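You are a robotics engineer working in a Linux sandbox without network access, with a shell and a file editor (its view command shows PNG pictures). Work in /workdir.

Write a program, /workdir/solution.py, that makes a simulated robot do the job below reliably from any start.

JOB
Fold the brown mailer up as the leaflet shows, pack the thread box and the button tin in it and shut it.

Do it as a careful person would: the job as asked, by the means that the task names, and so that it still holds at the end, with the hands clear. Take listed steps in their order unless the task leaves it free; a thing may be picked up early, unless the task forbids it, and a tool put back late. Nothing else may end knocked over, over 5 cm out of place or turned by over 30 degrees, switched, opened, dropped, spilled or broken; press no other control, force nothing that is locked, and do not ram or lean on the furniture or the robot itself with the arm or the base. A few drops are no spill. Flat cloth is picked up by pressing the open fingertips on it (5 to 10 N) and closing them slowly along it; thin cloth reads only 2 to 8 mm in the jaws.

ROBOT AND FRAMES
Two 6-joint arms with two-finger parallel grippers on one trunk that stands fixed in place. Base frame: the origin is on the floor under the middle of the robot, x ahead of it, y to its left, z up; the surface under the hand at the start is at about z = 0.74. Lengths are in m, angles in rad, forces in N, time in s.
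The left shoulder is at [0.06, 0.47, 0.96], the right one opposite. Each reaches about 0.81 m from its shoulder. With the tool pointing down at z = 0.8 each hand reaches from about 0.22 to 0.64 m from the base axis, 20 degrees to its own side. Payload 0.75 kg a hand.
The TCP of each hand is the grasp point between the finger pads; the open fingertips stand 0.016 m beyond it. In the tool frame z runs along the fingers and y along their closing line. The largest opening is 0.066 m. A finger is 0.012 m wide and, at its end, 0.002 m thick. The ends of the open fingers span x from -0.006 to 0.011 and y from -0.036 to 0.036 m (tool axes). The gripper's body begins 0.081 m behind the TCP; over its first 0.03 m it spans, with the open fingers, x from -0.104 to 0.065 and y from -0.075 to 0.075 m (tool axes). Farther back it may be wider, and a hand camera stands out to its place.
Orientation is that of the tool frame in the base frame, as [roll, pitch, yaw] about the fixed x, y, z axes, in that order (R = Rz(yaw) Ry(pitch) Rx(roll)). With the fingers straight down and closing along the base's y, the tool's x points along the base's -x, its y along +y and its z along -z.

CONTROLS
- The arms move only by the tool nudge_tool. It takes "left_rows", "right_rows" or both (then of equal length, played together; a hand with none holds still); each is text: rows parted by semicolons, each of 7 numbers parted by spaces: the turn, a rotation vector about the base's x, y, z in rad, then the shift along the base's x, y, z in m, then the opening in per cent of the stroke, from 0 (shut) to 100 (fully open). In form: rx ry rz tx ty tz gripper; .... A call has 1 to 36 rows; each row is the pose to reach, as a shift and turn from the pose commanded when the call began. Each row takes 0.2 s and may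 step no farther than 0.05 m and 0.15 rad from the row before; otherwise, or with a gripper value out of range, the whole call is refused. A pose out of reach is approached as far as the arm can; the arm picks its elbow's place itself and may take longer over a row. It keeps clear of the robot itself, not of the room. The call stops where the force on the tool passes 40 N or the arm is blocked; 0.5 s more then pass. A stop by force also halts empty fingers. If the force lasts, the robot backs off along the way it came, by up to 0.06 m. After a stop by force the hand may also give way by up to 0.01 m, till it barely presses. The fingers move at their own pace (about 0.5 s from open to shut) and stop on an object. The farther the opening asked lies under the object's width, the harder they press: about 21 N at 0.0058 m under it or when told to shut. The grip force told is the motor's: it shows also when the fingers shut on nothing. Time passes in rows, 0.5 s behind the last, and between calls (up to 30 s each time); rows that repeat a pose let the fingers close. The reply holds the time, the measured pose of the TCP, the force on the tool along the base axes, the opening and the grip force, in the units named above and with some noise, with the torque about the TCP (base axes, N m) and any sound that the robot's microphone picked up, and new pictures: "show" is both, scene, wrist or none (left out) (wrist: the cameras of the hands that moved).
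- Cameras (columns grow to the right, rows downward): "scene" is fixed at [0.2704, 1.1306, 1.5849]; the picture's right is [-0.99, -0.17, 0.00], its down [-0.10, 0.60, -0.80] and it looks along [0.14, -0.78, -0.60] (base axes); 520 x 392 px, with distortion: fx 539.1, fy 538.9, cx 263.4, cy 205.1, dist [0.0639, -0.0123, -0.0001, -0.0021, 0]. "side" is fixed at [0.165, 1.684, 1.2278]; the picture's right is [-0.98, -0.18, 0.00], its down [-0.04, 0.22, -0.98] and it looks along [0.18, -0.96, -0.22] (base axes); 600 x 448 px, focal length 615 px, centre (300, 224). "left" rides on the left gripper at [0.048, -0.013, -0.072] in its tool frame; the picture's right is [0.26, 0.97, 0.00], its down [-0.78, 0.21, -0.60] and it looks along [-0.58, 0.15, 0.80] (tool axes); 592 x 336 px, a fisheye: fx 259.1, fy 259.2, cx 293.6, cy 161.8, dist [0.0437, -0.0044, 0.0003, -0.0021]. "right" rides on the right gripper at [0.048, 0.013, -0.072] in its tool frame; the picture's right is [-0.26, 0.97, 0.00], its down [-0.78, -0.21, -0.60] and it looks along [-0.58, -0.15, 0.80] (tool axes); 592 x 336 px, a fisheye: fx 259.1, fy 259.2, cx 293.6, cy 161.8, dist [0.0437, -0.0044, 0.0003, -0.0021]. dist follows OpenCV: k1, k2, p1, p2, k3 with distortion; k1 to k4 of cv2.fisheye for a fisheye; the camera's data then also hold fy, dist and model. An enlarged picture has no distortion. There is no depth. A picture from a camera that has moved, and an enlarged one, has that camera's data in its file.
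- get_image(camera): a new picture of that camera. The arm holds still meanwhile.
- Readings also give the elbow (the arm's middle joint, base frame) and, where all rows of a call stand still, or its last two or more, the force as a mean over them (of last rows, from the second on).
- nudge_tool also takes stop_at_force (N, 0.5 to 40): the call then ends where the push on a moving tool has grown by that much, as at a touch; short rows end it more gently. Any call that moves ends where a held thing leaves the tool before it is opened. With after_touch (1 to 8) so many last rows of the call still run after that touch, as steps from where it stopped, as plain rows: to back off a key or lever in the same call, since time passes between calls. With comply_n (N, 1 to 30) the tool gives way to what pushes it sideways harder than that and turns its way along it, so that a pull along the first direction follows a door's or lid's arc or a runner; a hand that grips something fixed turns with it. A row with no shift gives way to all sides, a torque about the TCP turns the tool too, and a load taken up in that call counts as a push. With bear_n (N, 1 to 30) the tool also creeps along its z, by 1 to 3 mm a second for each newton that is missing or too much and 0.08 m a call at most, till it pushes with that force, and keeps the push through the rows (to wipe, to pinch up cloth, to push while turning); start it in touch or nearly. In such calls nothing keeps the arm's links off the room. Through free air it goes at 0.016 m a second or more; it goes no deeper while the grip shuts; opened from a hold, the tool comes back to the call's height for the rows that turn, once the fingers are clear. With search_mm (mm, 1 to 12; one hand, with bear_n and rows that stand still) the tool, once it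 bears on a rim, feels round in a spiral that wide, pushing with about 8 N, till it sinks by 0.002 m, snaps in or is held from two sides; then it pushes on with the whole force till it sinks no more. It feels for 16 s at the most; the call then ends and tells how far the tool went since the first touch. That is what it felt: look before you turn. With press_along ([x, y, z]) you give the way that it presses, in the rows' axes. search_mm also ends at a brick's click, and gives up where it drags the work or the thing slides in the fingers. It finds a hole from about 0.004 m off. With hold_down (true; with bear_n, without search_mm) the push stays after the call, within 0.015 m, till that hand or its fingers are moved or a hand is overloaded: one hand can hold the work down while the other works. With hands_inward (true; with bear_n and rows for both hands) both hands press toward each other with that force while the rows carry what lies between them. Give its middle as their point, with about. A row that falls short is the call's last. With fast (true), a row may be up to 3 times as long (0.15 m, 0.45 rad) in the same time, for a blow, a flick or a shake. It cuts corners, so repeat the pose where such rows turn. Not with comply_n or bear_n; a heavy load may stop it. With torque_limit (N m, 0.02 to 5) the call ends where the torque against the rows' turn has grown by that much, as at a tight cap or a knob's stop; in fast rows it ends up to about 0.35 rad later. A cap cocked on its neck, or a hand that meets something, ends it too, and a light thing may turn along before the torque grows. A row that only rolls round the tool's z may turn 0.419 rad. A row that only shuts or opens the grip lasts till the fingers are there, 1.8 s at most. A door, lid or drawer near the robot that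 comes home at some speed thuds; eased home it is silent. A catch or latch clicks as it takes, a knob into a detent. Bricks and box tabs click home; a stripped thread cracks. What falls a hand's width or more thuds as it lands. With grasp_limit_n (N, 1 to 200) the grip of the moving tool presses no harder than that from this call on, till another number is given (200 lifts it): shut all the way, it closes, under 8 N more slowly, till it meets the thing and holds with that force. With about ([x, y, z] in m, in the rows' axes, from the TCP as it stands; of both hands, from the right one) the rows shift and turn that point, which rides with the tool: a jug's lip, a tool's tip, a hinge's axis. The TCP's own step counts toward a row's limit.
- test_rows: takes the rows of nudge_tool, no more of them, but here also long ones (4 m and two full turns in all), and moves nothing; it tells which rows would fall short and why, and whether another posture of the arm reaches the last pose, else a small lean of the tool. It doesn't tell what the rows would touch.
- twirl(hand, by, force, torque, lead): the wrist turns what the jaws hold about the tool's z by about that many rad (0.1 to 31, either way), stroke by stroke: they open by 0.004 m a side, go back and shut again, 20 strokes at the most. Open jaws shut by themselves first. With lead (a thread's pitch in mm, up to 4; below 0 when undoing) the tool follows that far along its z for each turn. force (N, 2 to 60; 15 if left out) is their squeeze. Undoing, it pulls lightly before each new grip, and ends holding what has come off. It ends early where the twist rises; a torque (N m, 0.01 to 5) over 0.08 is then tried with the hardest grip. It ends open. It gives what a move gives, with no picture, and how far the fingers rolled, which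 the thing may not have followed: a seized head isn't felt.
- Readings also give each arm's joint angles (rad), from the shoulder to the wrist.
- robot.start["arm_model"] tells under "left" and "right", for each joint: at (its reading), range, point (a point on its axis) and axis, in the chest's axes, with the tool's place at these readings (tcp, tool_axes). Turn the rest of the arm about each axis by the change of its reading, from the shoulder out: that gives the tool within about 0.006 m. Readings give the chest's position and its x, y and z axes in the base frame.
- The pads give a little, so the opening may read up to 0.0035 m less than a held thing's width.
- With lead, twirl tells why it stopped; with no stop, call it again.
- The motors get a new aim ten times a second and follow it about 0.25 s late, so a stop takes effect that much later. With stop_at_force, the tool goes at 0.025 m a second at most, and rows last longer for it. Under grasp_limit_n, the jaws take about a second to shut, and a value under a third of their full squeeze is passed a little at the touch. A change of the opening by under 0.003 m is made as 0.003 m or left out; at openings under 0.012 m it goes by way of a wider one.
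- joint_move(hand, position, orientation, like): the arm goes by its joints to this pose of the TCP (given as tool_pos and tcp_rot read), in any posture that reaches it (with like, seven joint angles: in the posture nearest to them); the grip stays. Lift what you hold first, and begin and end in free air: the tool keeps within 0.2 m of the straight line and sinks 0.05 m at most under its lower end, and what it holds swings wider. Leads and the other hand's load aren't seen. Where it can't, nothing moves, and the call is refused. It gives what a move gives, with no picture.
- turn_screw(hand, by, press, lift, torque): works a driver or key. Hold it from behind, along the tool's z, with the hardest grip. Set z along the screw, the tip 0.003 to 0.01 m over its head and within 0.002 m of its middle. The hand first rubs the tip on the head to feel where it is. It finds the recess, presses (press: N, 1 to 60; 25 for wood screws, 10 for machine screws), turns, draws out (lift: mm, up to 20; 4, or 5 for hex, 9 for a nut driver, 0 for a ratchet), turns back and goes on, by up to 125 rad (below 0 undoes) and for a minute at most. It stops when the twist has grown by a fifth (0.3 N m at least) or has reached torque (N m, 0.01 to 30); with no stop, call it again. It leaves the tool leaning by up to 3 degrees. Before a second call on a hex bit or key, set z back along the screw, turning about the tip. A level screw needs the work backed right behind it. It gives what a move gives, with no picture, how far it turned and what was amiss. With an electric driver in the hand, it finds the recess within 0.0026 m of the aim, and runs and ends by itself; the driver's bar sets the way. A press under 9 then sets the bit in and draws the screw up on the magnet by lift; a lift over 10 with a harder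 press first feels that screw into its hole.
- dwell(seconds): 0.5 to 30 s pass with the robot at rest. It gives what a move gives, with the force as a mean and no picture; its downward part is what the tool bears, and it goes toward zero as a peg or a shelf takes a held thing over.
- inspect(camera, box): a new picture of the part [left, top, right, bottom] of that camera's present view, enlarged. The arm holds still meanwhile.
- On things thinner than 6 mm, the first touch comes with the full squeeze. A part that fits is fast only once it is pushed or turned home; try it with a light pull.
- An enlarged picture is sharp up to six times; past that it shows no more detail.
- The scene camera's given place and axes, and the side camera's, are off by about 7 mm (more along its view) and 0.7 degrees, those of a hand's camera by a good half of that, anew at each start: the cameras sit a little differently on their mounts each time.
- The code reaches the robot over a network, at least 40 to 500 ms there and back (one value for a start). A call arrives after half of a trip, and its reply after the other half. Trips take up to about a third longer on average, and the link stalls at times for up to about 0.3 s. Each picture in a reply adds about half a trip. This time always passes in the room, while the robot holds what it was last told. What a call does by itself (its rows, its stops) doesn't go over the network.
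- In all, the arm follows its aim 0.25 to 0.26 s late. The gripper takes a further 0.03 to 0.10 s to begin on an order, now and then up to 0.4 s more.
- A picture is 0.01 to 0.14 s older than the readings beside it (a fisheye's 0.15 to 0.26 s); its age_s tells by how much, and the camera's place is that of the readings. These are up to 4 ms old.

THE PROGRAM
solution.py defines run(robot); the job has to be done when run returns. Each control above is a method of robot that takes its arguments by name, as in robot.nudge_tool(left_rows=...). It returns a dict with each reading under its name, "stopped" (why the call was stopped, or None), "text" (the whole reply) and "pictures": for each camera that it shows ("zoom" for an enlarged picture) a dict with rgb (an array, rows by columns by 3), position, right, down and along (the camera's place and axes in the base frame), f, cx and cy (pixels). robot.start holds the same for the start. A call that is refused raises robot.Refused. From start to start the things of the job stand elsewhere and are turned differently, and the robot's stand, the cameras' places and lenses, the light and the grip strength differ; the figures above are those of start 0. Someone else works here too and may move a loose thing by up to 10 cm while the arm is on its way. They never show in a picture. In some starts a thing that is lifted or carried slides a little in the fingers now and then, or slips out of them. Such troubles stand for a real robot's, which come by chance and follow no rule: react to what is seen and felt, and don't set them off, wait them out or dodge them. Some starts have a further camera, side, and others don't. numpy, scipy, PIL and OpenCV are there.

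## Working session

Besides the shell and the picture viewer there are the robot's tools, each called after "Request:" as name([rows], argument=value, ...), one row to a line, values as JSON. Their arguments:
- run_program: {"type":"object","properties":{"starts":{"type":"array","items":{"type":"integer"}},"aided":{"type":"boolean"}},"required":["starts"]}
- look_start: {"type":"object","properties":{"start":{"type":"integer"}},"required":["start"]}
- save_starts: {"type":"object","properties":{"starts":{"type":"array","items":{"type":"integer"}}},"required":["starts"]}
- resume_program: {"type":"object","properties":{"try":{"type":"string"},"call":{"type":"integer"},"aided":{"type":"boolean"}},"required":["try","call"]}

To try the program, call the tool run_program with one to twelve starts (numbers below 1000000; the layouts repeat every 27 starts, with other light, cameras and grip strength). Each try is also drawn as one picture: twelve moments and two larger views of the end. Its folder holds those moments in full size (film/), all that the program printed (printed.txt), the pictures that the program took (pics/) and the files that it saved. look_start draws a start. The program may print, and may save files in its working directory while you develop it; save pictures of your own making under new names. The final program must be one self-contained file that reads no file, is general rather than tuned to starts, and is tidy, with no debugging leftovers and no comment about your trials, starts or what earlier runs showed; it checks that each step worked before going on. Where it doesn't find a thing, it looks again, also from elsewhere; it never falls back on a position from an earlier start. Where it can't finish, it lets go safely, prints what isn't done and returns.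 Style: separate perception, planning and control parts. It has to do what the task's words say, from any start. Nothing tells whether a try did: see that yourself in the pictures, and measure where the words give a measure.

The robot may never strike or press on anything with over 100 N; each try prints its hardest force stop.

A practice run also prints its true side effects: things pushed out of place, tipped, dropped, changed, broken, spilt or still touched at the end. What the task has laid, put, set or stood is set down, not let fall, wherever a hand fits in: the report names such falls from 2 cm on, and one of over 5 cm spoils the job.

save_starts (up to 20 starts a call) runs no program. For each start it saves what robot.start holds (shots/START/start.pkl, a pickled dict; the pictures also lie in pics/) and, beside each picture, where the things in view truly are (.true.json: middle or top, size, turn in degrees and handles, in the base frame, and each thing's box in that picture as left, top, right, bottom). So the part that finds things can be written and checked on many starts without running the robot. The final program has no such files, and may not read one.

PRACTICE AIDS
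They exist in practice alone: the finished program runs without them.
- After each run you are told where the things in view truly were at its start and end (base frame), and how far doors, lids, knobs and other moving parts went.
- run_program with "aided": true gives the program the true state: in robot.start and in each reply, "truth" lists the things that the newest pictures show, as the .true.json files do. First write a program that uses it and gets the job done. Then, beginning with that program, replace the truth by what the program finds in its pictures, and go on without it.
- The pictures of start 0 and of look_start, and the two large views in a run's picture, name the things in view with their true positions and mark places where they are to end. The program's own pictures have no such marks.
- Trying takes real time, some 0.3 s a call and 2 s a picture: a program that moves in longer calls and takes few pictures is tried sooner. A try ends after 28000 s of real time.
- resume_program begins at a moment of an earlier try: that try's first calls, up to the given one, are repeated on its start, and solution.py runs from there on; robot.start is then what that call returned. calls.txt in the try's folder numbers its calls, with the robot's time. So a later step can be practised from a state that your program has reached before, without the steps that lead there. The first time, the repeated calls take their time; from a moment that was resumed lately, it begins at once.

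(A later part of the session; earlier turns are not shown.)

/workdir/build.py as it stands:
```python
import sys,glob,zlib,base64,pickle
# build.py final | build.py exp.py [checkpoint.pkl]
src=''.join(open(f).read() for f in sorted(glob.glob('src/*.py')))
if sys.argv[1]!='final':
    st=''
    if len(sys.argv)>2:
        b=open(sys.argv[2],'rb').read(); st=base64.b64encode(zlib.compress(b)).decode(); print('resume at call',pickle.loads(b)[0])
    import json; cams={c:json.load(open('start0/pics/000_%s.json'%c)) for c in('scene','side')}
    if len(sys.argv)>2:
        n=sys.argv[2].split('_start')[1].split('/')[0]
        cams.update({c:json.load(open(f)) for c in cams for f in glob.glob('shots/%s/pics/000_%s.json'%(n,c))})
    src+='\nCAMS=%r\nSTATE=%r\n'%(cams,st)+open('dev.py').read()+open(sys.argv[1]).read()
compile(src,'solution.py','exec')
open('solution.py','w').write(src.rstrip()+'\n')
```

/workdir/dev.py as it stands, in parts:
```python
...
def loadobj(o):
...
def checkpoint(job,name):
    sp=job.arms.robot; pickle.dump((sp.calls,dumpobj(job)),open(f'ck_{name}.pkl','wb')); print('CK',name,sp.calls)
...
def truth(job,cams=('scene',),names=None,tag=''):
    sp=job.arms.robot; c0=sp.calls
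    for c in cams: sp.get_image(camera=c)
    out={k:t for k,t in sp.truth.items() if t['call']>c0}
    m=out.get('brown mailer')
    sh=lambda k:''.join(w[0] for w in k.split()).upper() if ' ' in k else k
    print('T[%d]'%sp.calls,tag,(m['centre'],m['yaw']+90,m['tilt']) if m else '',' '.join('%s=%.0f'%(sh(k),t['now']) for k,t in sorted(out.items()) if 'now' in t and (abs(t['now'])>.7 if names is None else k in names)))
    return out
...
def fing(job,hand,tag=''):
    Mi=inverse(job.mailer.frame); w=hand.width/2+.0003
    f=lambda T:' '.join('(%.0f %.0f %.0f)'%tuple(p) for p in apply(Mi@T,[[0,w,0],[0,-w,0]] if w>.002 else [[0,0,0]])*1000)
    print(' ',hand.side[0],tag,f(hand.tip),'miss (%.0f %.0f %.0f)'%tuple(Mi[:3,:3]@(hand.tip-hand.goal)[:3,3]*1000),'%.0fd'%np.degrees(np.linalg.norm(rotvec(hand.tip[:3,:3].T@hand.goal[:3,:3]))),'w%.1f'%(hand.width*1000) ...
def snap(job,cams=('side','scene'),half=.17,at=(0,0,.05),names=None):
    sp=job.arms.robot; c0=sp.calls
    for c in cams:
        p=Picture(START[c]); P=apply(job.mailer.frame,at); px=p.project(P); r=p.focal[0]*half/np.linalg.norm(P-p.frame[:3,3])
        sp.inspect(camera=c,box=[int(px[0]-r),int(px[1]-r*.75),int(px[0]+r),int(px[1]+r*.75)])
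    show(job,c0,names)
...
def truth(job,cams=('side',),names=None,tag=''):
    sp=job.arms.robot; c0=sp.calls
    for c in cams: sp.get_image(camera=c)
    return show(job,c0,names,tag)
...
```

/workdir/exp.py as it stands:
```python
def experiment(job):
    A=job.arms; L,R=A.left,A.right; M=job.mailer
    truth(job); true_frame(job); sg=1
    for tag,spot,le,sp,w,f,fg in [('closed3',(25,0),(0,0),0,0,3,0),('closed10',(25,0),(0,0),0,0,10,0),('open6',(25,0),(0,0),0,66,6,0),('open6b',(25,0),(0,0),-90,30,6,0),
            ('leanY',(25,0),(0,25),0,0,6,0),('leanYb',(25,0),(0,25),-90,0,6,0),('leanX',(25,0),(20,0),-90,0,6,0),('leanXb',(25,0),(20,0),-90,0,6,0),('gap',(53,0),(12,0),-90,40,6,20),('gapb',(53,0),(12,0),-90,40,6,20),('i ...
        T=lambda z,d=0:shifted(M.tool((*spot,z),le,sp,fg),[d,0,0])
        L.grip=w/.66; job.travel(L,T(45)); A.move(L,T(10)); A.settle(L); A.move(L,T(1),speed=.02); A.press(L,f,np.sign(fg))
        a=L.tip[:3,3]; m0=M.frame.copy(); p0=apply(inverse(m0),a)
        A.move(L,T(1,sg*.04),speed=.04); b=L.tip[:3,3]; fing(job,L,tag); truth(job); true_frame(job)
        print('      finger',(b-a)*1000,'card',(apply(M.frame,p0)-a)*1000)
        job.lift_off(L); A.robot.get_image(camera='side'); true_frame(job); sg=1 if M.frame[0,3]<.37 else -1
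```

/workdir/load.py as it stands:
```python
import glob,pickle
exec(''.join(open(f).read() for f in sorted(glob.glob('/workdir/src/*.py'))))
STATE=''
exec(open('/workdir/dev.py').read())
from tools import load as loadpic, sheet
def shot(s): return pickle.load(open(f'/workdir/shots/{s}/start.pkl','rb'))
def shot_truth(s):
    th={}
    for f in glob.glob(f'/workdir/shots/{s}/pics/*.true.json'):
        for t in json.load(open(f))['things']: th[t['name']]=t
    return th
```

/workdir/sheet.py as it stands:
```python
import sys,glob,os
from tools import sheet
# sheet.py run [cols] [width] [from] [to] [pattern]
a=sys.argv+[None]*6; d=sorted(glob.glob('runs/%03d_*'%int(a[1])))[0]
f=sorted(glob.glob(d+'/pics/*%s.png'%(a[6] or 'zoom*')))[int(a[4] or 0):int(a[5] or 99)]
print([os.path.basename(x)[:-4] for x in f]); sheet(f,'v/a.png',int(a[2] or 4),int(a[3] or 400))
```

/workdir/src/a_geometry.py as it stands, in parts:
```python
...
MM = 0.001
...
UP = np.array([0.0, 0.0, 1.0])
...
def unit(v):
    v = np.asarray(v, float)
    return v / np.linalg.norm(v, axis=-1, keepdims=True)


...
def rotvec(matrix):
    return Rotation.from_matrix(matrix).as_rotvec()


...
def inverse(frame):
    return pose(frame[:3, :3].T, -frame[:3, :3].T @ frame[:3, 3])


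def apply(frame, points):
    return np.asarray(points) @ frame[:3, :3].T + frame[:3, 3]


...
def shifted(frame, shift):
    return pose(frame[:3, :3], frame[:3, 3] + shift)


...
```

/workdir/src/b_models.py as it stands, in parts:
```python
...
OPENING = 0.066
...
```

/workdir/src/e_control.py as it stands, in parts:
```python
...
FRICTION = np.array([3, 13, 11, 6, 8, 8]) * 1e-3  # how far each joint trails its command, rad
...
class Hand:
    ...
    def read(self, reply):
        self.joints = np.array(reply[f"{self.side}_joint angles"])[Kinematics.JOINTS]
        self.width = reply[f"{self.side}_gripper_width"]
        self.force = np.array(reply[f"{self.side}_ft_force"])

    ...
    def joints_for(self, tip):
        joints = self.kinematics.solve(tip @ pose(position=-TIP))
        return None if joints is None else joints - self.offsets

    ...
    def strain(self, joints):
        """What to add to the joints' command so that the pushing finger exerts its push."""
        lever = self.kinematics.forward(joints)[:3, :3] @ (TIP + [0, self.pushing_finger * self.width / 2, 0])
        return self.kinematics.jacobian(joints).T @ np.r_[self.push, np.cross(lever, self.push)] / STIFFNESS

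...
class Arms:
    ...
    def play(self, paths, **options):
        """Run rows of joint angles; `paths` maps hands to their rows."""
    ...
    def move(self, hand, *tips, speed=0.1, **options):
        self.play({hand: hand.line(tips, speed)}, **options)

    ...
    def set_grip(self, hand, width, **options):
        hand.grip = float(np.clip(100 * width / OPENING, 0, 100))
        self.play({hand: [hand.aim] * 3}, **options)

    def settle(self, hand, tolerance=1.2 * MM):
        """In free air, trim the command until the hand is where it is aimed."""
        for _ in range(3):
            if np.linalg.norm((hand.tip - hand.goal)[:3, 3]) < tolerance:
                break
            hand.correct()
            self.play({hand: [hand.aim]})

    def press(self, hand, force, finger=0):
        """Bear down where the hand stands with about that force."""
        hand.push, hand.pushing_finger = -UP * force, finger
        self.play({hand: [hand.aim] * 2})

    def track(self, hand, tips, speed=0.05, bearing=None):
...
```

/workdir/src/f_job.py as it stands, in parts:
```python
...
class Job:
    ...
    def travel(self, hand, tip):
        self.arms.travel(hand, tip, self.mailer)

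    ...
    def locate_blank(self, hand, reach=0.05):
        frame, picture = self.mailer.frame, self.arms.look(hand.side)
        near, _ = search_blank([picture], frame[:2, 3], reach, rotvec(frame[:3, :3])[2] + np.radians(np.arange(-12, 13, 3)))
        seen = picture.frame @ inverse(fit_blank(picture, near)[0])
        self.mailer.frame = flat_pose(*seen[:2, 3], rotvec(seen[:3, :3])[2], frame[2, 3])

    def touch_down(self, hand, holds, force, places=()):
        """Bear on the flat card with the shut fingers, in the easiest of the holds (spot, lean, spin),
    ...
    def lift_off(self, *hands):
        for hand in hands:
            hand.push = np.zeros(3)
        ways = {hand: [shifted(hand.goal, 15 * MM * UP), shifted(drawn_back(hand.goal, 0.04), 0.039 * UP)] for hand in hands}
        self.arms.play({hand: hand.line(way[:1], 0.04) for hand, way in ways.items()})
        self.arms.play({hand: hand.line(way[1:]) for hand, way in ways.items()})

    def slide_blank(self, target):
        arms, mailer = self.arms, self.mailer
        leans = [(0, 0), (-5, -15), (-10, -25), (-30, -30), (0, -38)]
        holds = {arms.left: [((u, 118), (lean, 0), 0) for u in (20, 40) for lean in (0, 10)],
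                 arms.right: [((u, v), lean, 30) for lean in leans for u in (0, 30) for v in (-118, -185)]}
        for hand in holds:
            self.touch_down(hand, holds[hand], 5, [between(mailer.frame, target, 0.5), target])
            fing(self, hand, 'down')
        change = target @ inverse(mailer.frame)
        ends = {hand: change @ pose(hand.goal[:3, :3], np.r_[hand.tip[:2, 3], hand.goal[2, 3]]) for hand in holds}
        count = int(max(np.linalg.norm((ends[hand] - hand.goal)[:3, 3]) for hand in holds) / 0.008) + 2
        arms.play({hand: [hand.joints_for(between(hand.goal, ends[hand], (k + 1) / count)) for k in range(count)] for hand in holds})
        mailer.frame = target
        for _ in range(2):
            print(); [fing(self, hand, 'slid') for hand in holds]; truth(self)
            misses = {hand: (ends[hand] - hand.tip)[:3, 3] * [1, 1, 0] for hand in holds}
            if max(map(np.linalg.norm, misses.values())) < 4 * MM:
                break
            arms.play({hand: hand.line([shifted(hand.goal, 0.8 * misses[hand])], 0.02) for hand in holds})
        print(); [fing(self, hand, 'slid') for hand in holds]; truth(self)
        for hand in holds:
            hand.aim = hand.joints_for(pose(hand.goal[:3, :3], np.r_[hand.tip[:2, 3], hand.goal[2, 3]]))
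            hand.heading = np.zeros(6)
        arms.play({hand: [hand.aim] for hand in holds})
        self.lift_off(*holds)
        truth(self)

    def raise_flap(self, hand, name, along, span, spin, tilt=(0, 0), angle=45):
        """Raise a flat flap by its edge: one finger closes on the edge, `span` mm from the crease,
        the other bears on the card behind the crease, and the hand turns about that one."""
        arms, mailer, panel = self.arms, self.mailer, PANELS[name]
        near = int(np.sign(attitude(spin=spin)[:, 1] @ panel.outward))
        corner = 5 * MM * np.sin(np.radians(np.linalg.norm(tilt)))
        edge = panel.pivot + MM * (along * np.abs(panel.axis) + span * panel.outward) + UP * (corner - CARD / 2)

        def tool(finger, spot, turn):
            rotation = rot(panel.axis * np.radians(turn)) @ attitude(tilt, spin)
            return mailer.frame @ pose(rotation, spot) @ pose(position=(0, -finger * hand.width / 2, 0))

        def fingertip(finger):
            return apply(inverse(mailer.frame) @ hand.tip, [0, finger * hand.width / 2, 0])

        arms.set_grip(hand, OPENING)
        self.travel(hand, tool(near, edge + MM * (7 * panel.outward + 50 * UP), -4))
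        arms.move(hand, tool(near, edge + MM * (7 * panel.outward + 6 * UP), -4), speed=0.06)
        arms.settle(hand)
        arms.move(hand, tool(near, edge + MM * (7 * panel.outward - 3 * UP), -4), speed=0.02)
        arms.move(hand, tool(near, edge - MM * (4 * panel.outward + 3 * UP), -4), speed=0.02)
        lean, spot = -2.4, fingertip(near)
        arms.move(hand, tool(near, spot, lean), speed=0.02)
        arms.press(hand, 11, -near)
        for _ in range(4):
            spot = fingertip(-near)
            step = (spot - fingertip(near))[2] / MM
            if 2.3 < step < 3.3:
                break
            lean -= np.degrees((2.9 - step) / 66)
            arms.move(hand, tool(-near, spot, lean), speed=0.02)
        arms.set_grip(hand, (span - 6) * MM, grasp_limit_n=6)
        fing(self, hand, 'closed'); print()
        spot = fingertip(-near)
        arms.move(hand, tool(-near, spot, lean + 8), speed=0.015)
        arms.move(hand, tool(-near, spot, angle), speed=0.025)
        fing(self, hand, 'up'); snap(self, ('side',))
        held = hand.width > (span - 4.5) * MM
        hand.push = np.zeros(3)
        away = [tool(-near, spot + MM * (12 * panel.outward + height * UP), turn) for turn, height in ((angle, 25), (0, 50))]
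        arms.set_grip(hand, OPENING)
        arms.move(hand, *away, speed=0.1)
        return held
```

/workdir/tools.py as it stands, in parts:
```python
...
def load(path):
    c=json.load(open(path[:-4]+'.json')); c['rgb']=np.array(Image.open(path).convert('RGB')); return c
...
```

```bash
cd /workdir
python - <<'E'
s=open('src/f_job.py').read()
a=s.index('    def slide_blank'); b=s.index('    def raise_flap')
s=s[:a]+'''    def drag_blank(self, shift):
        """Slide the flat blank along the table under a fingertip."""
        arms, hand, mailer = self.arms, self.arms.left, self.mailer
        holds = [((35, v), lean, 0) for v in (0, 40) for lean in ((0, 0), (10, 0), (0, 15))]
        self.touch_down(hand, holds, 10, [shifted(mailer.frame, shift)])
        hand.push += 4.5 * unit(shift)
        arms.move(hand, shifted(hand.goal, shift), speed=0.05)
        mailer.frame = shifted(mailer.frame, shift)
        self.lift_off(hand)

'''+s[b:]
s=s.replace('''        for hand in hands:
            hand.push = np.zeros(3)
''','''        for hand in hands:
            hand.push = np.zeros(3)
''')
open('src/f_job.py','w').write(s)
E
python - <<'E'
s='''def experiment(job):
    A=job.arms; L,R=A.left,A.right; M=job.mailer
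    job.drag_blank(np.array([.032,.01,0])); truth(job)
    job.travel(L,M.tool((20,30,130),(0,0),0)); job.locate_blank(L); print(M.frame[:3,3]*1000,np.degrees(rotvec(M.frame[:3,:3])))
    job.touch_down(R,[((-3,-137),(0,-38),90)],12); fing(job,R,'hold'); truth(job)
    checkpoint(job,'held')
    print(job.raise_flap(L,'front',-35,59,-90,(0,8),45)); truth(job)
    checkpoint(job,'fcomp')
    T=lambda u,z:M.tool((u,-35,z),(0,12),-90,-33.3)
    A.move(L,T(-118,50),T(-118,8),speed=.08)
    for P in ([(-108,10),(-98,22),(-85,34)],[(-72,42),(-55,47)],[(-36,45),(-23,36)],[(-13,23)]):
        A.move(L,*[T(*p) for p in P],speed=.04); fing(job,L); snap(job,('side',))
    A.robot.dwell(seconds=7)
    A.move(L,T(-30,42),T(-55,50),T(-70,55),T(-70,100),speed=.08); snap(job)
    checkpoint(job,'front')
'''
open('/workdir/exp.py','w').write(s)
E
python build.py exp.py runs/033_start20/ck_slid.pkl
```

```text
resume at call 53
```

Request:
resume_program(try="033_start20", call=53, aided=true)

```text
start 20: the program ran to its end; ended at 181 s after 47 calls; force stops 0; side effects: parcel right side is still touched; picture: runs/035_start20/film.png
truly, at the start (base frame, m): brown mailer middle [0.335, 0.095, 0.741], turned -80.0 degrees; thread box middle [0.421, -0.202, 0.753], turned 24.0 degrees; brown mailer inside top [0.339, 0.095, 0.743], turned -80.0 degrees; button tin middle [0.461, -0.277, 0.752], turned 38.0 degrees; brown mailer back wall middle [0.415, 0.109, 0.741], turned to -0.0 degrees (shut 90.0, open 0.0); brown mailer front wall middle [0.256, 0.08, 0.741], turned to -0.0 degrees (shut 90.0, open 0.0); brown mailer left outer wall middle [0.314, 0.211, 0.741], turned to -0.0 degrees (shut 90.0, open 0.0); brown mailer right outer wall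 middle [0.356, -0.022, 0.741], turned to -0.0 degrees (shut 90.0, open 0.0); brown mailer left back ear middle [0.394, 0.214, 0.741], turned to 0.0 degrees (shut 90.0, open 0.0); brown mailer left front ear middle [0.238, 0.186, 0.741], turned to -0.0 degrees (shut 90.0, open 0.0); brown mailer right back ear middle [0.432, 0.003, 0.741], turned to 0.0 degrees (shut 90.0, open 0.0); brown mailer right front ear middle [0.276, -0.025, 0.741], turned to -0.0 degrees (shut 90.0, open 0.0); brown mailer left wall top middle [0.308, 0.243, 0.741], turned to -0.0 degrees (shut 90.0, open 0.0); brown mailer right wall top middle [0.362, -0.054, 0.741], turned to -0.0 degrees (shut 90.0, open 0.0); brown mailer lid middle [0.493, 0.123, 0.741], turned to -0.0 degrees (shut 90.0, open 0.0); brown mailer left inner wall middle [0.303, 0.275, 0.741], turned to -0.0 degrees (shut 90.0, open 0.0)
truly, at the end (base frame, m): brown mailer middle [0.388, 0.166, 0.741], turned -84.0 degrees; thread box middle [0.421, -0.202, 0.753], turned 24.0 degrees; brown mailer inside top [0.392, 0.167, 0.743], turned -84.0 degrees; button tin middle [0.461, -0.277, 0.752], turned 38.0 degrees; brown mailer right wall top middle [0.404, 0.016, 0.741], turned to 0.5 degrees (shut 90.0, open 0.0); brown mailer right outer wall middle [0.4, 0.049, 0.741], turned to -0.0 degrees (shut 90.0, open 0.0); brown mailer right inner wall middle [0.407, -0.015, 0.742], turned to 0.1 degrees (shut 90.0, open 0.0); brown mailer right front ear middle [0.32, 0.051, 0.742], turned to 0.0 degrees (shut 90.0, open 0.0); brown mailer right back ear middle [0.478, 0.068, 0.742], turned to 0.0 degrees (shut 90.0, open 0.0); brown mailer front wall middle [0.307, 0.158, 0.742], turned to 0.0 degrees (shut 90.0, open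 0.0); brown mailer back wall middle [0.468, 0.175, 0.741], turned to -0.0 degrees (shut 90.0, open 0.0); brown mailer right lid wing middle [0.558, 0.086, 0.742], turned to 0.0 degrees (shut 90.0, open 0.0); brown mailer left front ear middle [0.297, 0.265, 0.742], turned to 0.0 degrees (shut 90.0, open 0.0); brown mailer left outer wall middle [0.375, 0.284, 0.742], turned to 0.0 degrees (shut 90.0, open 0.0); brown mailer lid middle [0.547, 0.184, 0.741], turned to 0.0 degrees (shut 90.0, open 0.0); brown mailer left back ear middle [0.455, 0.282, 0.742], turned to 0.0 degrees (shut 90.0, open 0.0)
truly, parts that move: brown mailer back wall turns from 90 (shut) to 0 (open) degrees: -0 at the start, -0 to -0 on the way, -0 at the end; brown mailer front wall turns from 90 (shut) to 0 (open) degrees: -0 at the start, -0 to -0 on the way, 0 at the end; brown mailer left outer wall turns from 90 (shut) to 0 (open) degrees: -0 at the start, -0 to -0 on the way, 0 at the end; brown mailer right outer wall turns from 90 (shut) to 0 (open) degrees: -0 at the start, -0 to -0 on the way, -0 at the end; brown mailer left back ear turns from 90 (shut) to 0 (open) degrees: 0 at the start, 0 to 0 on the way, 0 at the end; brown mailer left front ear turns from 90 (shut) to 0 (open) degrees: -0 at the start, -0 to -0 on the way, 0 at the end; brown mailer right back ear turns from 90 (shut) to 0 (open) degrees: 0 at the start, 0 to 0 on the way, 0 at the end; brown mailer right front ear turns from 90 (shut) to 0 (open) degrees: -0 at the start, -0 to -0 on the way, 0 at the end
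T[62]  (387 166 742 y6 t0) 
[389.6 163.2 740. ] [0.  0.  5.6]
  r hold (-2 -136 4) miss (1 1 1) 4d w0.0 F(-1 -0 21) T[69]  (388 167 741 y6 t0) 
CK held 69
  l closed (-61 -38 2) (-114 -39 -1) miss (-3 1 1) 1d w52.9 F(2 -3 10) 
  l up (-61 -37 1) (-98 -35 35) miss (-0 2 -2) 5d w50.1 F(-10 4 24) T[84]  (387 167 741 y6 t0) 
False
T[87]  (388 166 741 y6 t0) 
CK fcomp 87
  l  (-18 -35 34) (-85 -34 34) miss (0 1 0) 1d w66.0 F(-1 1 -5) T[90]  (388 166 741 y6 t0) 
  l  (13 -34 48) (-54 -33 47) miss (1 2 1) 1d w66.0 F(-6 7 1) T[92]  (388 166 741 y6 t0) 
  l  (43 -35 37) (-23 -34 37) miss (-0 0 1) 1d w66.0 F(-7 6 2) T[94]  (388 166 741 y6 t0) 
  l  (56 -37 25) (-11 -36 24) miss (2 -2 2) 1d w66.0 F(-6 6 3) T[96]  (388 166 741 y6 t0) 
T[100]  (388 166 741 y6 t0) 
CK front 100
CK end 100
```

```bash
cd /workdir && python sheet.py 35 3 600 0 2; cat > t.py <<'E'
from load import *
log=pickle.load(open('runs/035_start20/log.pkl','rb')); c,o=pickle.load(open('runs/035_start20/ck_fcomp.pkl','rb')); job=loadobj(o); L=job.arms.left; Mi=inverse(job.mailer.frame)
for e in log:
    if 69<e['call']<86 and 'left_joint angles' in e['r']:
        L.read(e['r']); L.aim=e['hands']['left']['aim']; w=L.width/2
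        print(e['call'],apply(Mi@L.tip,[[0,w,0],[0,-w,0]]).ravel()*1000,'goal',apply(Mi@L.goal,[[0,w,0],[0,-w,0]]).ravel()*1000,'%.1f'%(w*2000),L.force)
E
python t.py
```

```text
['111_zoom', '118_zoom']
70 [  9.3  57.9 128.9   9.5  -8.1 128.2] goal [ 13.1  53.7 130.   13.7 -12.3 130. ] 66.0 [ 4.5 -3.1 -1.9]
71 [ -54.2  -34.8   50.9 -120.1  -34.8   46.7] goal [ -51.7  -35.    53.8 -117.5  -35.    49.2] 66.0 [ 2.1 -2.7  3. ]
72 [ -54.1  -34.3    8.5 -120.   -34.2    4. ] goal [ -51.7  -35.1    9.8 -117.5  -35.     5.2] 66.0 [ 1.3 -1.7  3.6]
73 [ -52.4  -34.9    8.  -118.3  -34.4    3.7] goal [ -51.7  -35.1    9.8 -117.5  -35.     5.2] 66.0 [-3.8  3.   1.3]
74 [ -52.4  -33.5    8.5 -118.2  -34.4    4.2] goal [ -51.7  -35.1    9.8 -117.5  -35.     5.2] 66.0 [ 5.3 -8.4 -5.5]
75 [ -50.2  -35.7   11.3 -116.   -34.6    6.4] goal [ -51.7  -35.1    9.8 -117.5  -35.     5.2] 66.0 [-1.   0.6 -5.6]
76 [ -48.3  -37.8    4.6 -114.1  -36.7   -0.9] goal [ -51.7  -35.1    0.8 -117.5  -35.    -3.8] 66.0 [-6.   7.3 11. ]
77 [ -48.   -38.7    3.5 -113.8  -37.1   -0.9] goal [ -40.7  -35.1    0.8 -106.5  -35.    -3.8] 66.0 [-9.9 10.1 11.8]
78 [ -47.9  -40.     4.1 -113.8  -39.     1.1] goal [ -47.9  -37.1    1.9 -113.8  -37.1   -0.9] 66.0 [-1.7  1.4 -1.5]
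79 [ -51.7  -39.     1.3 -117.7  -38.7   -0.6] goal [ -47.9  -37.1    1.9 -113.8  -37.1   -0.9] 66.0 [-0.4  0.7  5.7]
80 [ -50.9  -36.9    1.5 -116.5  -38.9   -1.1] goal [ -51.9  -39.1    1.3 -117.5  -39.1   -2.5] 65.7 [ 6.2 -6.9 10.3]
81 [ -60.8  -37.9    1.8 -113.6  -38.6   -0.6] goal [ -58.3  -39.1    0.9 -111.1  -39.1   -2.1] 52.9 [ 2.8 -3.2 10.4]
82 [ -61.1  -37.6    1.6 -113.5  -37.     6. ] goal [ -61.   -38.     1.8 -113.4  -38.     6.1] 52.6 [-4.3  4.7 14.9]
83 [-60.8 -36.7   1.3 -98.2 -35.4  34.7] goal [-61.7 -38.    2.6 -97.1 -38.   38. ] 50.1 [-10.1   3.4  23.9]
85 [ -54.8  -41.2    2.4 -101.1  -40.6   48.9] goal [ -56.2  -38.    -2.9 -102.6  -38.    43.6] 65.7 [-4.8  4.9  5.5]
```

View /workdir/v/a.png

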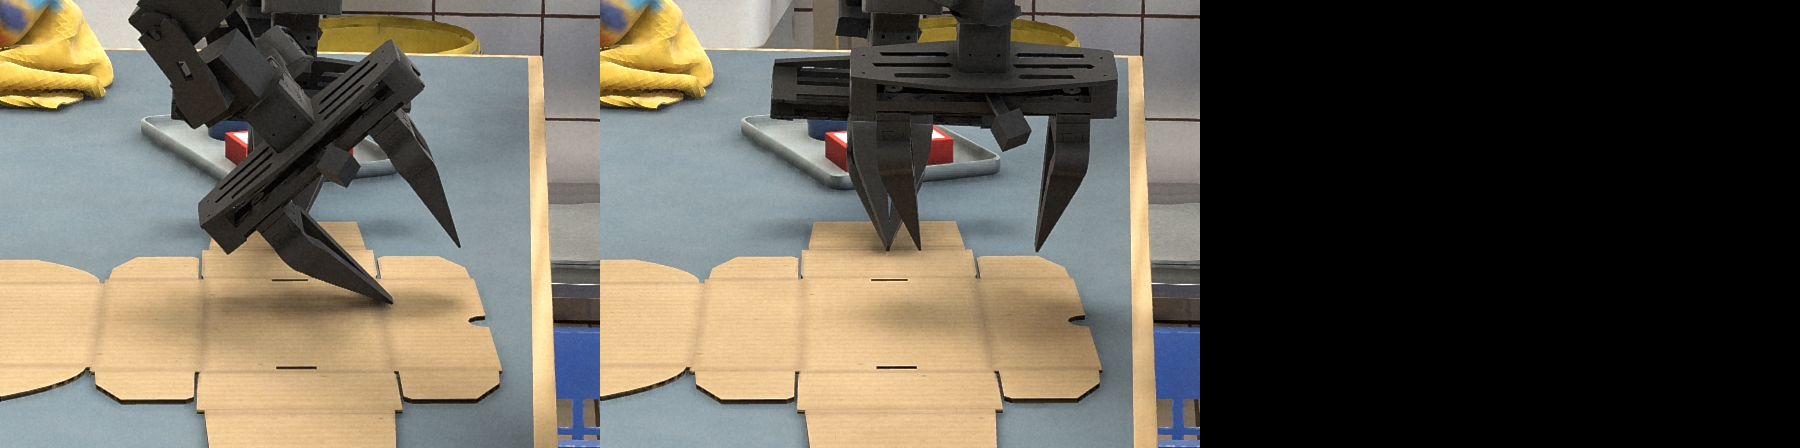

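```bash
cd /workdir && python - <<'E'
s=open('src/e_control.py').read()
s=s.replace('''        hand.push, hand.pushing_finger = -UP * force, finger
''','''        hand.push, hand.pushing_finger = -UP * force, finger
        hand.heading = np.clip(hand.strain(hand.aim) / FRICTION, -1, 1)
''')
s=s.replace("tolerance=1.2 * MM","tolerance=2 * MM").replace("for _ in range(3):\n            if np.linalg.norm((hand.tip","for _ in range(2):\n            if np.linalg.norm((hand.tip")
open('src/e_control.py','w').write(s)
s=open('src/f_job.py').read()
a=s.index('        arms.set_grip(hand, OPENING)\n        self.travel')
s=s[:a]+'''        hand.grip = 100.0
        self.travel(hand, tool(near, edge + MM * (7 * panel.outward + 50 * UP), -4))
        arms.move(hand, tool(near, edge + MM * (7 * panel.outward + 8 * UP), -4), speed=0.06)
        arms.settle(hand)
        arms.move(hand, tool(near, edge + MM * (7 * panel.outward - 2 * UP), -4), speed=0.02)
        fing(self, hand, 'down'); print()
        arms.move(hand, tool(near, edge - MM * (6 * panel.outward + 2 * UP), -4), speed=0.02)
        fing(self, hand, 'touch'); print()
        lean, spot = -2.4, fingertip(near) - MM * (2 * panel.outward + UP)
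        hand.aim = hand.joints_for(tool(near, spot, lean))
        arms.press(hand, 11, -near)
        for _ in range(4):
            spot = fingertip(-near)
            step = (spot - fingertip(near))[2] / MM
            fing(self, hand, 'step %.1f' % step); print()
            if 2.3 < step < 3.3:
                break
            lean -= np.degrees((2.9 - step) / 66)
            hand.aim = hand.joints_for(tool(-near, spot, lean))
            arms.press(hand, 11, -near)
        arms.set_grip(hand, max(span + 2, 56) * MM, grasp_limit_n=6)
        fing(self, hand, 'closed'); print()
        spot = fingertip(-near)
        arms.move(hand, tool(-near, spot, lean + 8), speed=0.015)
        fing(self, hand, '8'); truth(self)
        arms.move(hand, tool(-near, spot, angle), speed=0.025)
        fing(self, hand, 'up'); snap(self, ('side',))
        held = hand.width > (span - 4.5) * MM
        hand.push = np.zeros(3)
        away = [tool(-near, spot + MM * (12 * panel.outward + height * UP), turn) for turn, height in ((angle, 25), (0, 50))]
        arms.set_grip(hand, OPENING)
        arms.move(hand, *away, speed=0.1)
        return held

'''
open('src/f_job.py','w').write(s)
s=open('exp.py').read()
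a=s.index('    job.drag'); b=s.index("    print(job.raise"); s=s[:a]+s[b:]
s=s.replace("'front',-35,59,-90,(0,8),45","'front',0,55,-90,(0,0),40")
open('exp.py','w').write(s)
E
python build.py exp.py runs/035_start20/ck_held.pkl
```

```text
resume at call 69
```

Request:
resume_program(try="035_start20", call=69, aided=true)

```text
start 20: the program ran to its end; ended at 176 s after 27 calls; force stops 0; side effects: parcel right side is still touched; picture: runs/036_start20/film.png
truly, at the start (base frame, m): brown mailer middle [0.335, 0.095, 0.741], turned -80.0 degrees; thread box middle [0.421, -0.202, 0.753], turned 24.0 degrees; brown mailer inside top [0.339, 0.095, 0.743], turned -80.0 degrees; button tin middle [0.461, -0.277, 0.752], turned 38.0 degrees; brown mailer back wall middle [0.415, 0.109, 0.741], turned to -0.0 degrees (shut 90.0, open 0.0); brown mailer front wall middle [0.256, 0.08, 0.741], turned to -0.0 degrees (shut 90.0, open 0.0); brown mailer left outer wall middle [0.314, 0.211, 0.741], turned to -0.0 degrees (shut 90.0, open 0.0); brown mailer right outer wall middle [0.356, -0.022, 0.741], turned to -0.0 degrees (shut 90.0, open 0.0); brown mailer left back ear middle [0.394, 0.214, 0.741], turned to 0.0 degrees (shut 90.0, open 0.0); brown mailer left front ear middle [0.238, 0.186, 0.741], turned to -0.0 degrees (shut 90.0, open 0.0); brown mailer right back ear middle [0.432, 0.003, 0.741], turned to 0.0 degrees (shut 90.0, open 0.0); brown mailer right front ear middle [0.276, -0.025, 0.741], turned to -0.0 degrees (shut 90.0, open 0.0); brown mailer left wall top middle [0.308, 0.243, 0.741], turned to -0.0 degrees (shut 90.0, open 0.0); brown mailer right wall top middle [0.362, -0.054, 0.741], turned to -0.0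 degrees (shut 90.0, open 0.0); brown mailer lid middle [0.493, 0.123, 0.741], turned to -0.0 degrees (shut 90.0, open 0.0); brown mailer left inner wall middle [0.303, 0.275, 0.741], turned to -0.0 degrees (shut 90.0, open 0.0)
truly, at the end (base frame, m): brown mailer middle [0.388, 0.167, 0.741], turned -84.0 degrees; thread box middle [0.421, -0.202, 0.753], turned 24.0 degrees; brown mailer inside top [0.392, 0.167, 0.743], turned -84.0 degrees; button tin middle [0.461, -0.277, 0.752], turned 38.0 degrees; brown mailer right wall top middle [0.403, 0.017, 0.741], turned to 0.4 degrees (shut 90.0, open 0.0); brown mailer right outer wall middle [0.4, 0.049, 0.741], turned to -0.0 degrees (shut 90.0, open 0.0); brown mailer right inner wall middle [0.407, -0.015, 0.742], turned to 0.1 degrees (shut 90.0, open 0.0); brown mailer right front ear middle [0.32, 0.052, 0.742], turned to 0.0 degrees (shut 90.0, open 0.0); brown mailer right back ear middle [0.478, 0.068, 0.742], turned to 0.0 degrees (shut 90.0, open 0.0); brown mailer front wall middle [0.307, 0.158, 0.742], turned to 0.0 degrees (shut 90.0, open 0.0); brown mailer back wall middle [0.468, 0.175, 0.742], turned to 0.0 degrees (shut 90.0, open 0.0); brown mailer right lid wing middle [0.558, 0.086, 0.742], turned to 0.0 degrees (shut 90.0, open 0.0); brown mailer left front ear middle [0.297, 0.265, 0.742], turned to 0.0 degrees (shut 90.0, open 0.0); brown mailer left outer wall middle [0.375, 0.284, 0.742], turned to 0.1 degrees (shut 90.0, open 0.0); brown mailer left back ear middle [0.456, 0.282, 0.742], turned to 0.1 degrees (shut 90.0, open 0.0); brown mailer lid middle [0.547, 0.184, 0.742], turned to -0.0 degrees (shut 90.0, open 0.0)
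truly, parts that move: brown mailer back wall turns from 90 (shut) to 0 (open) degrees: -0 at the start, -0 to -0 on the way, 0 at the end; brown mailer front wall turns from 90 (shut) to 0 (open) degrees: -0 at the start, -0 to -0 on the way, 0 at the end; brown mailer left outer wall turns from 90 (shut) to 0 (open) degrees: -0 at the start, -0 to 0.1 on the way, 0.1 at the end; brown mailer right outer wall turns from 90 (shut) to 0 (open) degrees: -0 at the start, -0 to -0 on the way, -0 at the end; brown mailer left back ear turns from 90 (shut) to 0 (open) degrees: 0 at the start, 0 to 0.1 on the way, 0.1 at the end; brown mailer left front ear turns from 90 (shut) to 0 (open) degrees: -0 at the start, -0 to -0 on the way, 0 at the end; brown mailer right back ear turns from 90 (shut) to 0 (open) degrees: 0 at the start, 0 to 0 on the way, 0 at the end; brown mailer right front ear turns from 90 (shut) to 0 (open) degrees: -0 at the start, -0 to -0 on the way, 0 at the end
  l down (-46 -1 3) (-112 -1 -2) miss (2 -1 2) 0d w66.0 F(-6 9 11) 
  l touch (-46 -4 2) (-112 -1 -2) miss (-11 -2 1) 3d w66.0 F(-12 12 15) 
  l step 2.2 (-46 -2 1) (-113 -2 -2) miss (-2 -1 1) 1d w66.0 F(5 -4 19) 
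  l step 2.5 (-46 -2 1) (-112 -2 -2) miss (0 0 0) 1d w66.0 F(8 -7 18) 
  l closed (-47 -2 1) (-108 -2 -2) miss (2 -0 1) 1d w60.1 F(6 -4 15) 
  l 8 (-48 -1 0) (-104 -1 6) miss (1 1 -1) 1d w55.9 F(-3 7 19) T[78]  (387 167 741 y6 t0) 
  l up (-48 -0 1) (-91 0 36) miss (-1 2 -0) 3d w54.6 F(-11 8 22) T[80]  (387 167 741 y6 t0) 
True
T[83]  (388 167 741 y6 t0) 
CK fcomp 83
  l  (-19 -35 34) (-85 -34 34) miss (-0 0 0) 1d w65.5 F(-1 -0 -7) T[86]  (388 167 741 y6 t0) 
  l  (12 -35 45) (-54 -34 45) miss (0 1 -2) 1d w65.5 F(-7 6 2) T[88]  (388 167 741 y6 t0) 
  l  (42 -36 35) (-24 -35 36) miss (-1 -0 -1) 1d w65.5 F(-7 6 2) T[90]  (388 167 741 y6 t0) 
  l  (55 -36 23) (-11 -36 23) miss (2 -1 -0) 0d w65.5 F(-7 7 3) T[92]  (388 167 741 y6 t0) 
T[96]  (388 167 741 y6 t0) 
CK front 96
CK end 96
```

```bash
cd /workdir && python - <<'E'
s=open('src/f_job.py').read()
a=s.index("        arms.move(hand, tool(near, edge + MM * (7 * panel.outward - 2 * UP)"); b=s.index("        hand.aim = hand.joints_for(tool(near, spot, lean))")
s=s[:a]+'''        arms.move(hand, tool(near, edge + MM * (7 * panel.outward - 2 * UP), -4), speed=0.02)
        fing(self, hand, 'down'); print()
        lean, spot = -2.4, fingertip(near)
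'''+s[b:]
s=s.replace('''        arms.set_grip(hand, max(span + 2, 56) * MM, grasp_limit_n=6)
        fing(self, hand, 'closed'); print()
        spot = fingertip(-near)
''','''        arms.set_grip(hand, (span - 6) * MM, grasp_limit_n=6)
        fing(self, hand, 'closed'); print()
        for rock in (1.2, -0.3):
            arms.play({hand: [hand.joints_for(tool(-near, fingertip(-near), lean + rock))] * 2})
            fing(self, hand, 'rock'); print()
        spot = fingertip(-near)
''')
open('src/f_job.py','w').write(s)
s=open('exp.py').read()
s=s.replace("'front',0,55,-90,(0,0),40","'front',0,50,-90,(0,0),40")
open('exp.py','w').write(s)
E
python build.py exp.py runs/035_start20/ck_held.pkl
```

```text
resume at call 69
```

Request:
resume_program(try="035_start20", call=69, aided=true)

```text
start 20: the program ran to its end; ended at 181 s after 28 calls; force stops 0; side effects: parcel right side is still touched; picture: runs/037_start20/film.png
truly, at the start (base frame, m): brown mailer middle [0.335, 0.095, 0.741], turned -80.0 degrees; thread box middle [0.421, -0.202, 0.753], turned 24.0 degrees; brown mailer inside top [0.339, 0.095, 0.743], turned -80.0 degrees; button tin middle [0.461, -0.277, 0.752], turned 38.0 degrees; brown mailer back wall middle [0.415, 0.109, 0.741], turned to -0.0 degrees (shut 90.0, open 0.0); brown mailer front wall middle [0.256, 0.08, 0.741], turned to -0.0 degrees (shut 90.0, open 0.0); brown mailer left outer wall middle [0.314, 0.211, 0.741], turned to -0.0 degrees (shut 90.0, open 0.0); brown mailer right outer wall middle [0.356, -0.022, 0.741], turned to -0.0 degrees (shut 90.0, open 0.0); brown mailer left back ear middle [0.394, 0.214, 0.741], turned to 0.0 degrees (shut 90.0, open 0.0); brown mailer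 left front ear middle [0.238, 0.186, 0.741], turned to -0.0 degrees (shut 90.0, open 0.0); brown mailer right back ear middle [0.432, 0.003, 0.741], turned to 0.0 degrees (shut 90.0, open 0.0); brown mailer right front ear middle [0.276, -0.025, 0.741], turned to -0.0 degrees (shut 90.0, open 0.0); brown mailer left wall top middle [0.308, 0.243, 0.741], turned to -0.0 degrees (shut 90.0, open 0.0); brown mailer right wall top middle [0.362, -0.054, 0.741], turned to -0.0 degrees (shut 90.0, open 0.0); brown mailer lid middle [0.493, 0.123, 0.741], turned to -0.0 degrees (shut 90.0, open 0.0); brown mailer left inner wall middle [0.303, 0.275, 0.741], turned to -0.0 degrees (shut 90.0, open 0.0)
truly, at the end (base frame, m): brown mailer middle [0.382, 0.168, 0.742], turned -82.0 degrees; thread box middle [0.421, -0.202, 0.753], turned 24.0 degrees; brown mailer inside top [0.386, 0.169, 0.743], turned -82.0 degrees; button tin middle [0.461, -0.277, 0.752], turned 38.0 degrees; brown mailer right wall top middle [0.402, 0.019, 0.742], turned to 1.0 degrees (shut 90.0, open 0.0); brown mailer right outer wall middle [0.398, 0.052, 0.741], turned to -0.0 degrees (shut 90.0, open 0.0); brown mailer right inner wall middle [0.407, -0.013, 0.742], turned to 0.1 degrees (shut 90.0, open 0.0); brown mailer right front ear middle [0.318, 0.051, 0.742], turned to 1.3 degrees (shut 90.0, open 0.0); brown mailer right back ear middle [0.475, 0.073, 0.742], turned to 1.3 degrees (shut 90.0, open 0.0); brown mailer front wall middle [0.302, 0.158, 0.742], turned to 0.0 degrees (shut 90.0, open 0.0); brown mailer back wall middle [0.463, 0.179, 0.742], turned to -0.0 degrees (shut 90.0, open 0.0); brown mailer right lid wing middle [0.555, 0.092, 0.742], turned to 0.9 degrees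 (shut 90.0, open 0.0); brown mailer left front ear middle [0.289, 0.264, 0.742], turned to 0.1 degrees (shut 90.0, open 0.0); brown mailer left outer wall middle [0.366, 0.285, 0.742], turned to 0.2 degrees (shut 90.0, open 0.0); brown mailer left back ear middle [0.447, 0.286, 0.742], turned to 0.2 degrees (shut 90.0, open 0.0); brown mailer lid middle [0.541, 0.19, 0.742], turned to 0.2 degrees (shut 90.0, open 0.0)
truly, parts that move: brown mailer back wall turns from 90 (shut) to 0 (open) degrees: -0 at the start, -0 to -0 on the way, -0 at the end; brown mailer front wall turns from 90 (shut) to 0 (open) degrees: -0 at the start, -0 to 1 on the way, 0 at the end; brown mailer left outer wall turns from 90 (shut) to 0 (open) degrees: -0 at the start, -0 to 0.2 on the way, 0.2 at the end; brown mailer right outer wall turns from 90 (shut) to 0 (open) degrees: -0 at the start, -0.1 to -0 on the way, -0 at the end; brown mailer left back ear turns from 90 (shut) to 0 (open) degrees: 0 at the start, 0 to 0.2 on the way, 0.2 at the end; brown mailer left front ear turns from 90 (shut) to 0 (open) degrees: -0 at the start, -0 to 0.1 on the way, 0.1 at the end; brown mailer right back ear turns from 90 (shut) to 0 (open) degrees: 0 at the start, 0 to 1.3 on the way, 1.3 at the end; brown mailer right front ear turns from 90 (shut) to 0 (open) degrees: -0 at the start, -0 to 1.3 on the way, 1.3 at the end
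  l down (-42 -1 3) (-108 -1 -2) miss (1 -1 2) 1d w66.0 F(-7 10 11) 
  l step 1.9 (-43 2 0) (-110 1 -2) miss (-1 2 -0) 1d w66.0 F(3 1 17) 
  l step 2.5 (-43 1 0) (-109 1 -2) miss (0 -1 1) 1d w66.0 F(8 -8 18) 
  l closed (-46 2 1) (-108 1 -2) miss (-1 -0 1) 2d w61.1 F(5 -2 20) 
  l rock (-48 2 1) (-105 1 -0) miss (1 -1 0) 1d w56.4 F(-0 5 13) 
  l rock (-55 2 -0) (-104 1 -2) miss (-3 -0 -0) 2d w49.0 F(4 -4 14) 
  l 8 (-55 2 -0) (-100 2 4) miss (2 0 -0) 1d w44.2 F(-1 4 16) T[79]  (387 167 741 y6 t0) 
  l up (-55 1 1) (-88 2 27) miss (0 -1 -0) 3d w41.8 F(-9 4 23) T[81]  (387 167 741 y6 t0) 
False
T[84]  (382 169 742 y8 t0) 
CK fcomp 84
  l  (-19 -35 33) (-85 -34 33) miss (-0 0 -1) 1d w65.8 F(-1 -0 -6) T[87]  (382 169 742 y8 t0) 
  l  (11 -34 45) (-55 -34 45) miss (-1 1 -2) 1d w65.8 F(-6 8 2) T[89]  (382 169 742 y8 t0) 
  l  (44 -36 36) (-23 -35 36) miss (0 -0 -0) 1d w65.8 F(-7 7 2) T[91]  (382 169 742 y8 t0) 
  l  (55 -35 24) (-12 -35 24) miss (1 -0 1) 0d w65.8 F(-7 8 4) T[93]  (382 169 742 y8 t0) 
T[97]  (382 168 742 y8 t0) 
CK front 97
CK end 97
```

```bash
cd /workdir && python - <<'E'
s=open('src/e_control.py').read()
s=s.replace('''    def press(self, hand, force, finger=0):
        """Bear down where the hand stands with about that force."""
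        hand.push, hand.pushing_finger = -UP * force, finger
''','''    def press(self, hand, force, finger=0, aside=0):
        """Bear down where the hand stands with about that force, and push with the vector `aside`."""
        hand.push, hand.pushing_finger = aside - UP * force, finger
''')
open('src/e_control.py','w').write(s)
s=open('src/f_job.py').read()
s=s.replace("arms.press(hand, 11, -near)","arms.press(hand, 13, -near, inward)")
s=s.replace("        lean, spot = -2.4, fingertip(near)\n","        lean, spot, inward = -2.4, fingertip(near), -2.5 * mailer.frame[:3, :3] @ panel.outward\n")
s=s.replace("grasp_limit_n=6","grasp_limit_n=5").replace("(1.2, -0.3)","(0, 0.7, 0)")
open('src/f_job.py','w').write(s)
E
python build.py exp.py runs/035_start20/ck_held.pkl
```

```text
resume at call 69
```

Request:
resume_program(try="035_start20", call=69, aided=true)

```text
start 20: the program ran to its end; ended at 180 s after 28 calls; force stops 0; side effects: parcel right side is still touched; picture: runs/038_start20/film.png
truly, at the start (base frame, m): brown mailer middle [0.335, 0.095, 0.741], turned -80.0 degrees; thread box middle [0.421, -0.202, 0.753], turned 24.0 degrees; brown mailer inside top [0.339, 0.095, 0.743], turned -80.0 degrees; button tin middle [0.461, -0.277, 0.752], turned 38.0 degrees; brown mailer back wall middle [0.415, 0.109, 0.741], turned to -0.0 degrees (shut 90.0, open 0.0); brown mailer front wall middle [0.256, 0.08, 0.741], turned to -0.0 degrees (shut 90.0, open 0.0); brown mailer left outer wall middle [0.314, 0.211, 0.741], turned to -0.0 degrees (shut 90.0, open 0.0); brown mailer right outer wall middle [0.356, -0.022, 0.741], turned to -0.0 degrees (shut 90.0, open 0.0); brown mailer left back ear middle [0.394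, 0.214, 0.741], turned to 0.0 degrees (shut 90.0, open 0.0); brown mailer left front ear middle [0.238, 0.186, 0.741], turned to -0.0 degrees (shut 90.0, open 0.0); brown mailer right back ear middle [0.432, 0.003, 0.741], turned to 0.0 degrees (shut 90.0, open 0.0); brown mailer right front ear middle [0.276, -0.025, 0.741], turned to -0.0 degrees (shut 90.0, open 0.0); brown mailer left wall top middle [0.308, 0.243, 0.741], turned to -0.0 degrees (shut 90.0, open 0.0); brown mailer right wall top middle [0.362, -0.054, 0.741], turned to -0.0 degrees (shut 90.0, open 0.0); brown mailer lid middle [0.493, 0.123, 0.741], turned to -0.0 degrees (shut 90.0, open 0.0); brown mailer left inner wall middle [0.303, 0.275, 0.741], turned to -0.0 degrees (shut 90.0, open 0.0)
truly, at the end (base frame, m): brown mailer middle [0.396, 0.166, 0.741], turned -87.0 degrees; thread box middle [0.421, -0.202, 0.753], turned 24.0 degrees; brown mailer inside top [0.4, 0.166, 0.743], turned -87.0 degrees; button tin middle [0.461, -0.277, 0.752], turned 38.0 degrees; brown mailer right wall top middle [0.405, 0.015, 0.741], turned to 0.5 degrees (shut 90.0, open 0.0); brown mailer right outer wall middle [0.403, 0.048, 0.741], turned to -0.0 degrees (shut 90.0, open 0.0); brown mailer right inner wall middle [0.407, -0.017, 0.742], turned to 0.1 degrees (shut 90.0, open 0.0); brown mailer right front ear middle [0.347, 0.055, 0.769], turned to -0.8 degrees (shut 90.0, open 0.0); brown mailer right back ear middle [0.482, 0.063, 0.742], turned to 0.6 degrees (shut 90.0, open 0.0); brown mailer front wall middle [0.341, 0.163, 0.77], turned to 82.2 degrees (shut 90.0, open 0.0); brown mailer left front ear middle [0.334, 0.27, 0.769], turned to -0.8 degrees (shut 90.0, open 0.0); brown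 mailer back wall middle [0.477, 0.171, 0.742], turned to 0.0 degrees (shut 90.0, open 0.0); brown mailer right lid wing middle [0.562, 0.077, 0.742], turned to 0.5 degrees (shut 90.0, open 0.0); brown mailer left outer wall middle [0.389, 0.284, 0.741], turned to -0.0 degrees (shut 90.0, open 0.0); brown mailer lid middle [0.556, 0.175, 0.742], turned to -0.0 degrees (shut 90.0, open 0.0); brown mailer left back ear middle [0.469, 0.278, 0.742], turned to 0.0 degrees (shut 90.0, open 0.0)
truly, parts that move: brown mailer back wall turns from 90 (shut) to 0 (open) degrees: -0 at the start, -0 to -0 on the way, 0 at the end; brown mailer front wall turns from 90 (shut) to 0 (open) degrees: -0 at the start, -0 to 139.4 on the way, 82.2 at the end; brown mailer left outer wall turns from 90 (shut) to 0 (open) degrees: -0 at the start, -0 to -0 on the way, -0 at the end; brown mailer right outer wall turns from 90 (shut) to 0 (open) degrees: -0 at the start, -0.1 to 0.1 on the way, -0 at the end; brown mailer left back ear turns from 90 (shut) to 0 (open) degrees: 0 at the start, 0 to 0 on the way, 0 at the end; brown mailer left front ear turns from 90 (shut) to 0 (open) degrees: -0 at the start, -6.6 to -0 on the way, -0.8 at the end; brown mailer right back ear turns from 90 (shut) to 0 (open) degrees: 0 at the start, 0 to 0.6 on the way, 0.6 at the end; brown mailer right front ear turns from 90 (shut) to 0 (open) degrees: -0 at the start, -6.6 to -0 on the way, -0.8 at the end
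  l down (-42 -1 3) (-108 -1 -2) miss (1 -1 2) 1d w66.0 F(-7 11 10) 
  l step 2.5 (-41 1 1) (-108 -1 -2) miss (1 1 -0) 2d w65.7 F(-3 2 19) 
  l closed (-41 1 1) (-102 -0 -2) miss (3 1 -0) 1d w60.6 F(-0 -2 20) 
  l rock (-42 1 1) (-103 -1 -2) miss (-0 -1 -0) 1d w60.6 F(-2 -4 19) 
  l rock (-42 1 0) (-103 0 -1) miss (-0 0 -0) 1d w60.4 F(-7 6 19) 
  l rock (-41 1 1) (-102 -0 -2) miss (1 -1 1) 1d w60.3 F(-0 -6 18) 
  l 8 (-41 1 1) (-102 -0 6) miss (0 -0 -0) 1d w60.0 F(-10 5 17) T[79]  (388 167 741 y6 t0) FW=9
  l up (-41 2 1) (-86 1 35) miss (1 1 -2) 4d w55.9 F(-16 4 27) T[81]  (388 167 741 y6 t0) FW=48
True
T[84]  (388 167 741 y6 t0) FW=21
CK fcomp 84
  l  (-30 -37 30) (-96 -35 31) miss (-11 -1 -4) 2d w66.0 F(-6 2 -7) T[87]  (388 167 742 y6 t0) FW=43
  l  (2 -39 44) (-65 -37 45) miss (-10 -3 -2) 2d w66.0 F(-10 8 3) T[89]  (393 166 742 y4 t0) FW=76
  l  (36 -41 38) (-30 -40 39) miss (-7 -5 3) 1d w66.0 F(-11 8 7) T[91]  (393 166 741 y4 t0) FW=117
  l  (50 -41 29) (-17 -39 29) miss (-4 -5 6) 1d w66.0 F(-12 12 12) T[93]  (395 166 741 y4 t0) FW=138 LFE=-3 RFE=-4
T[97]  (396 166 741 y3 t0) FW=82
CK front 97
CK end 97
```

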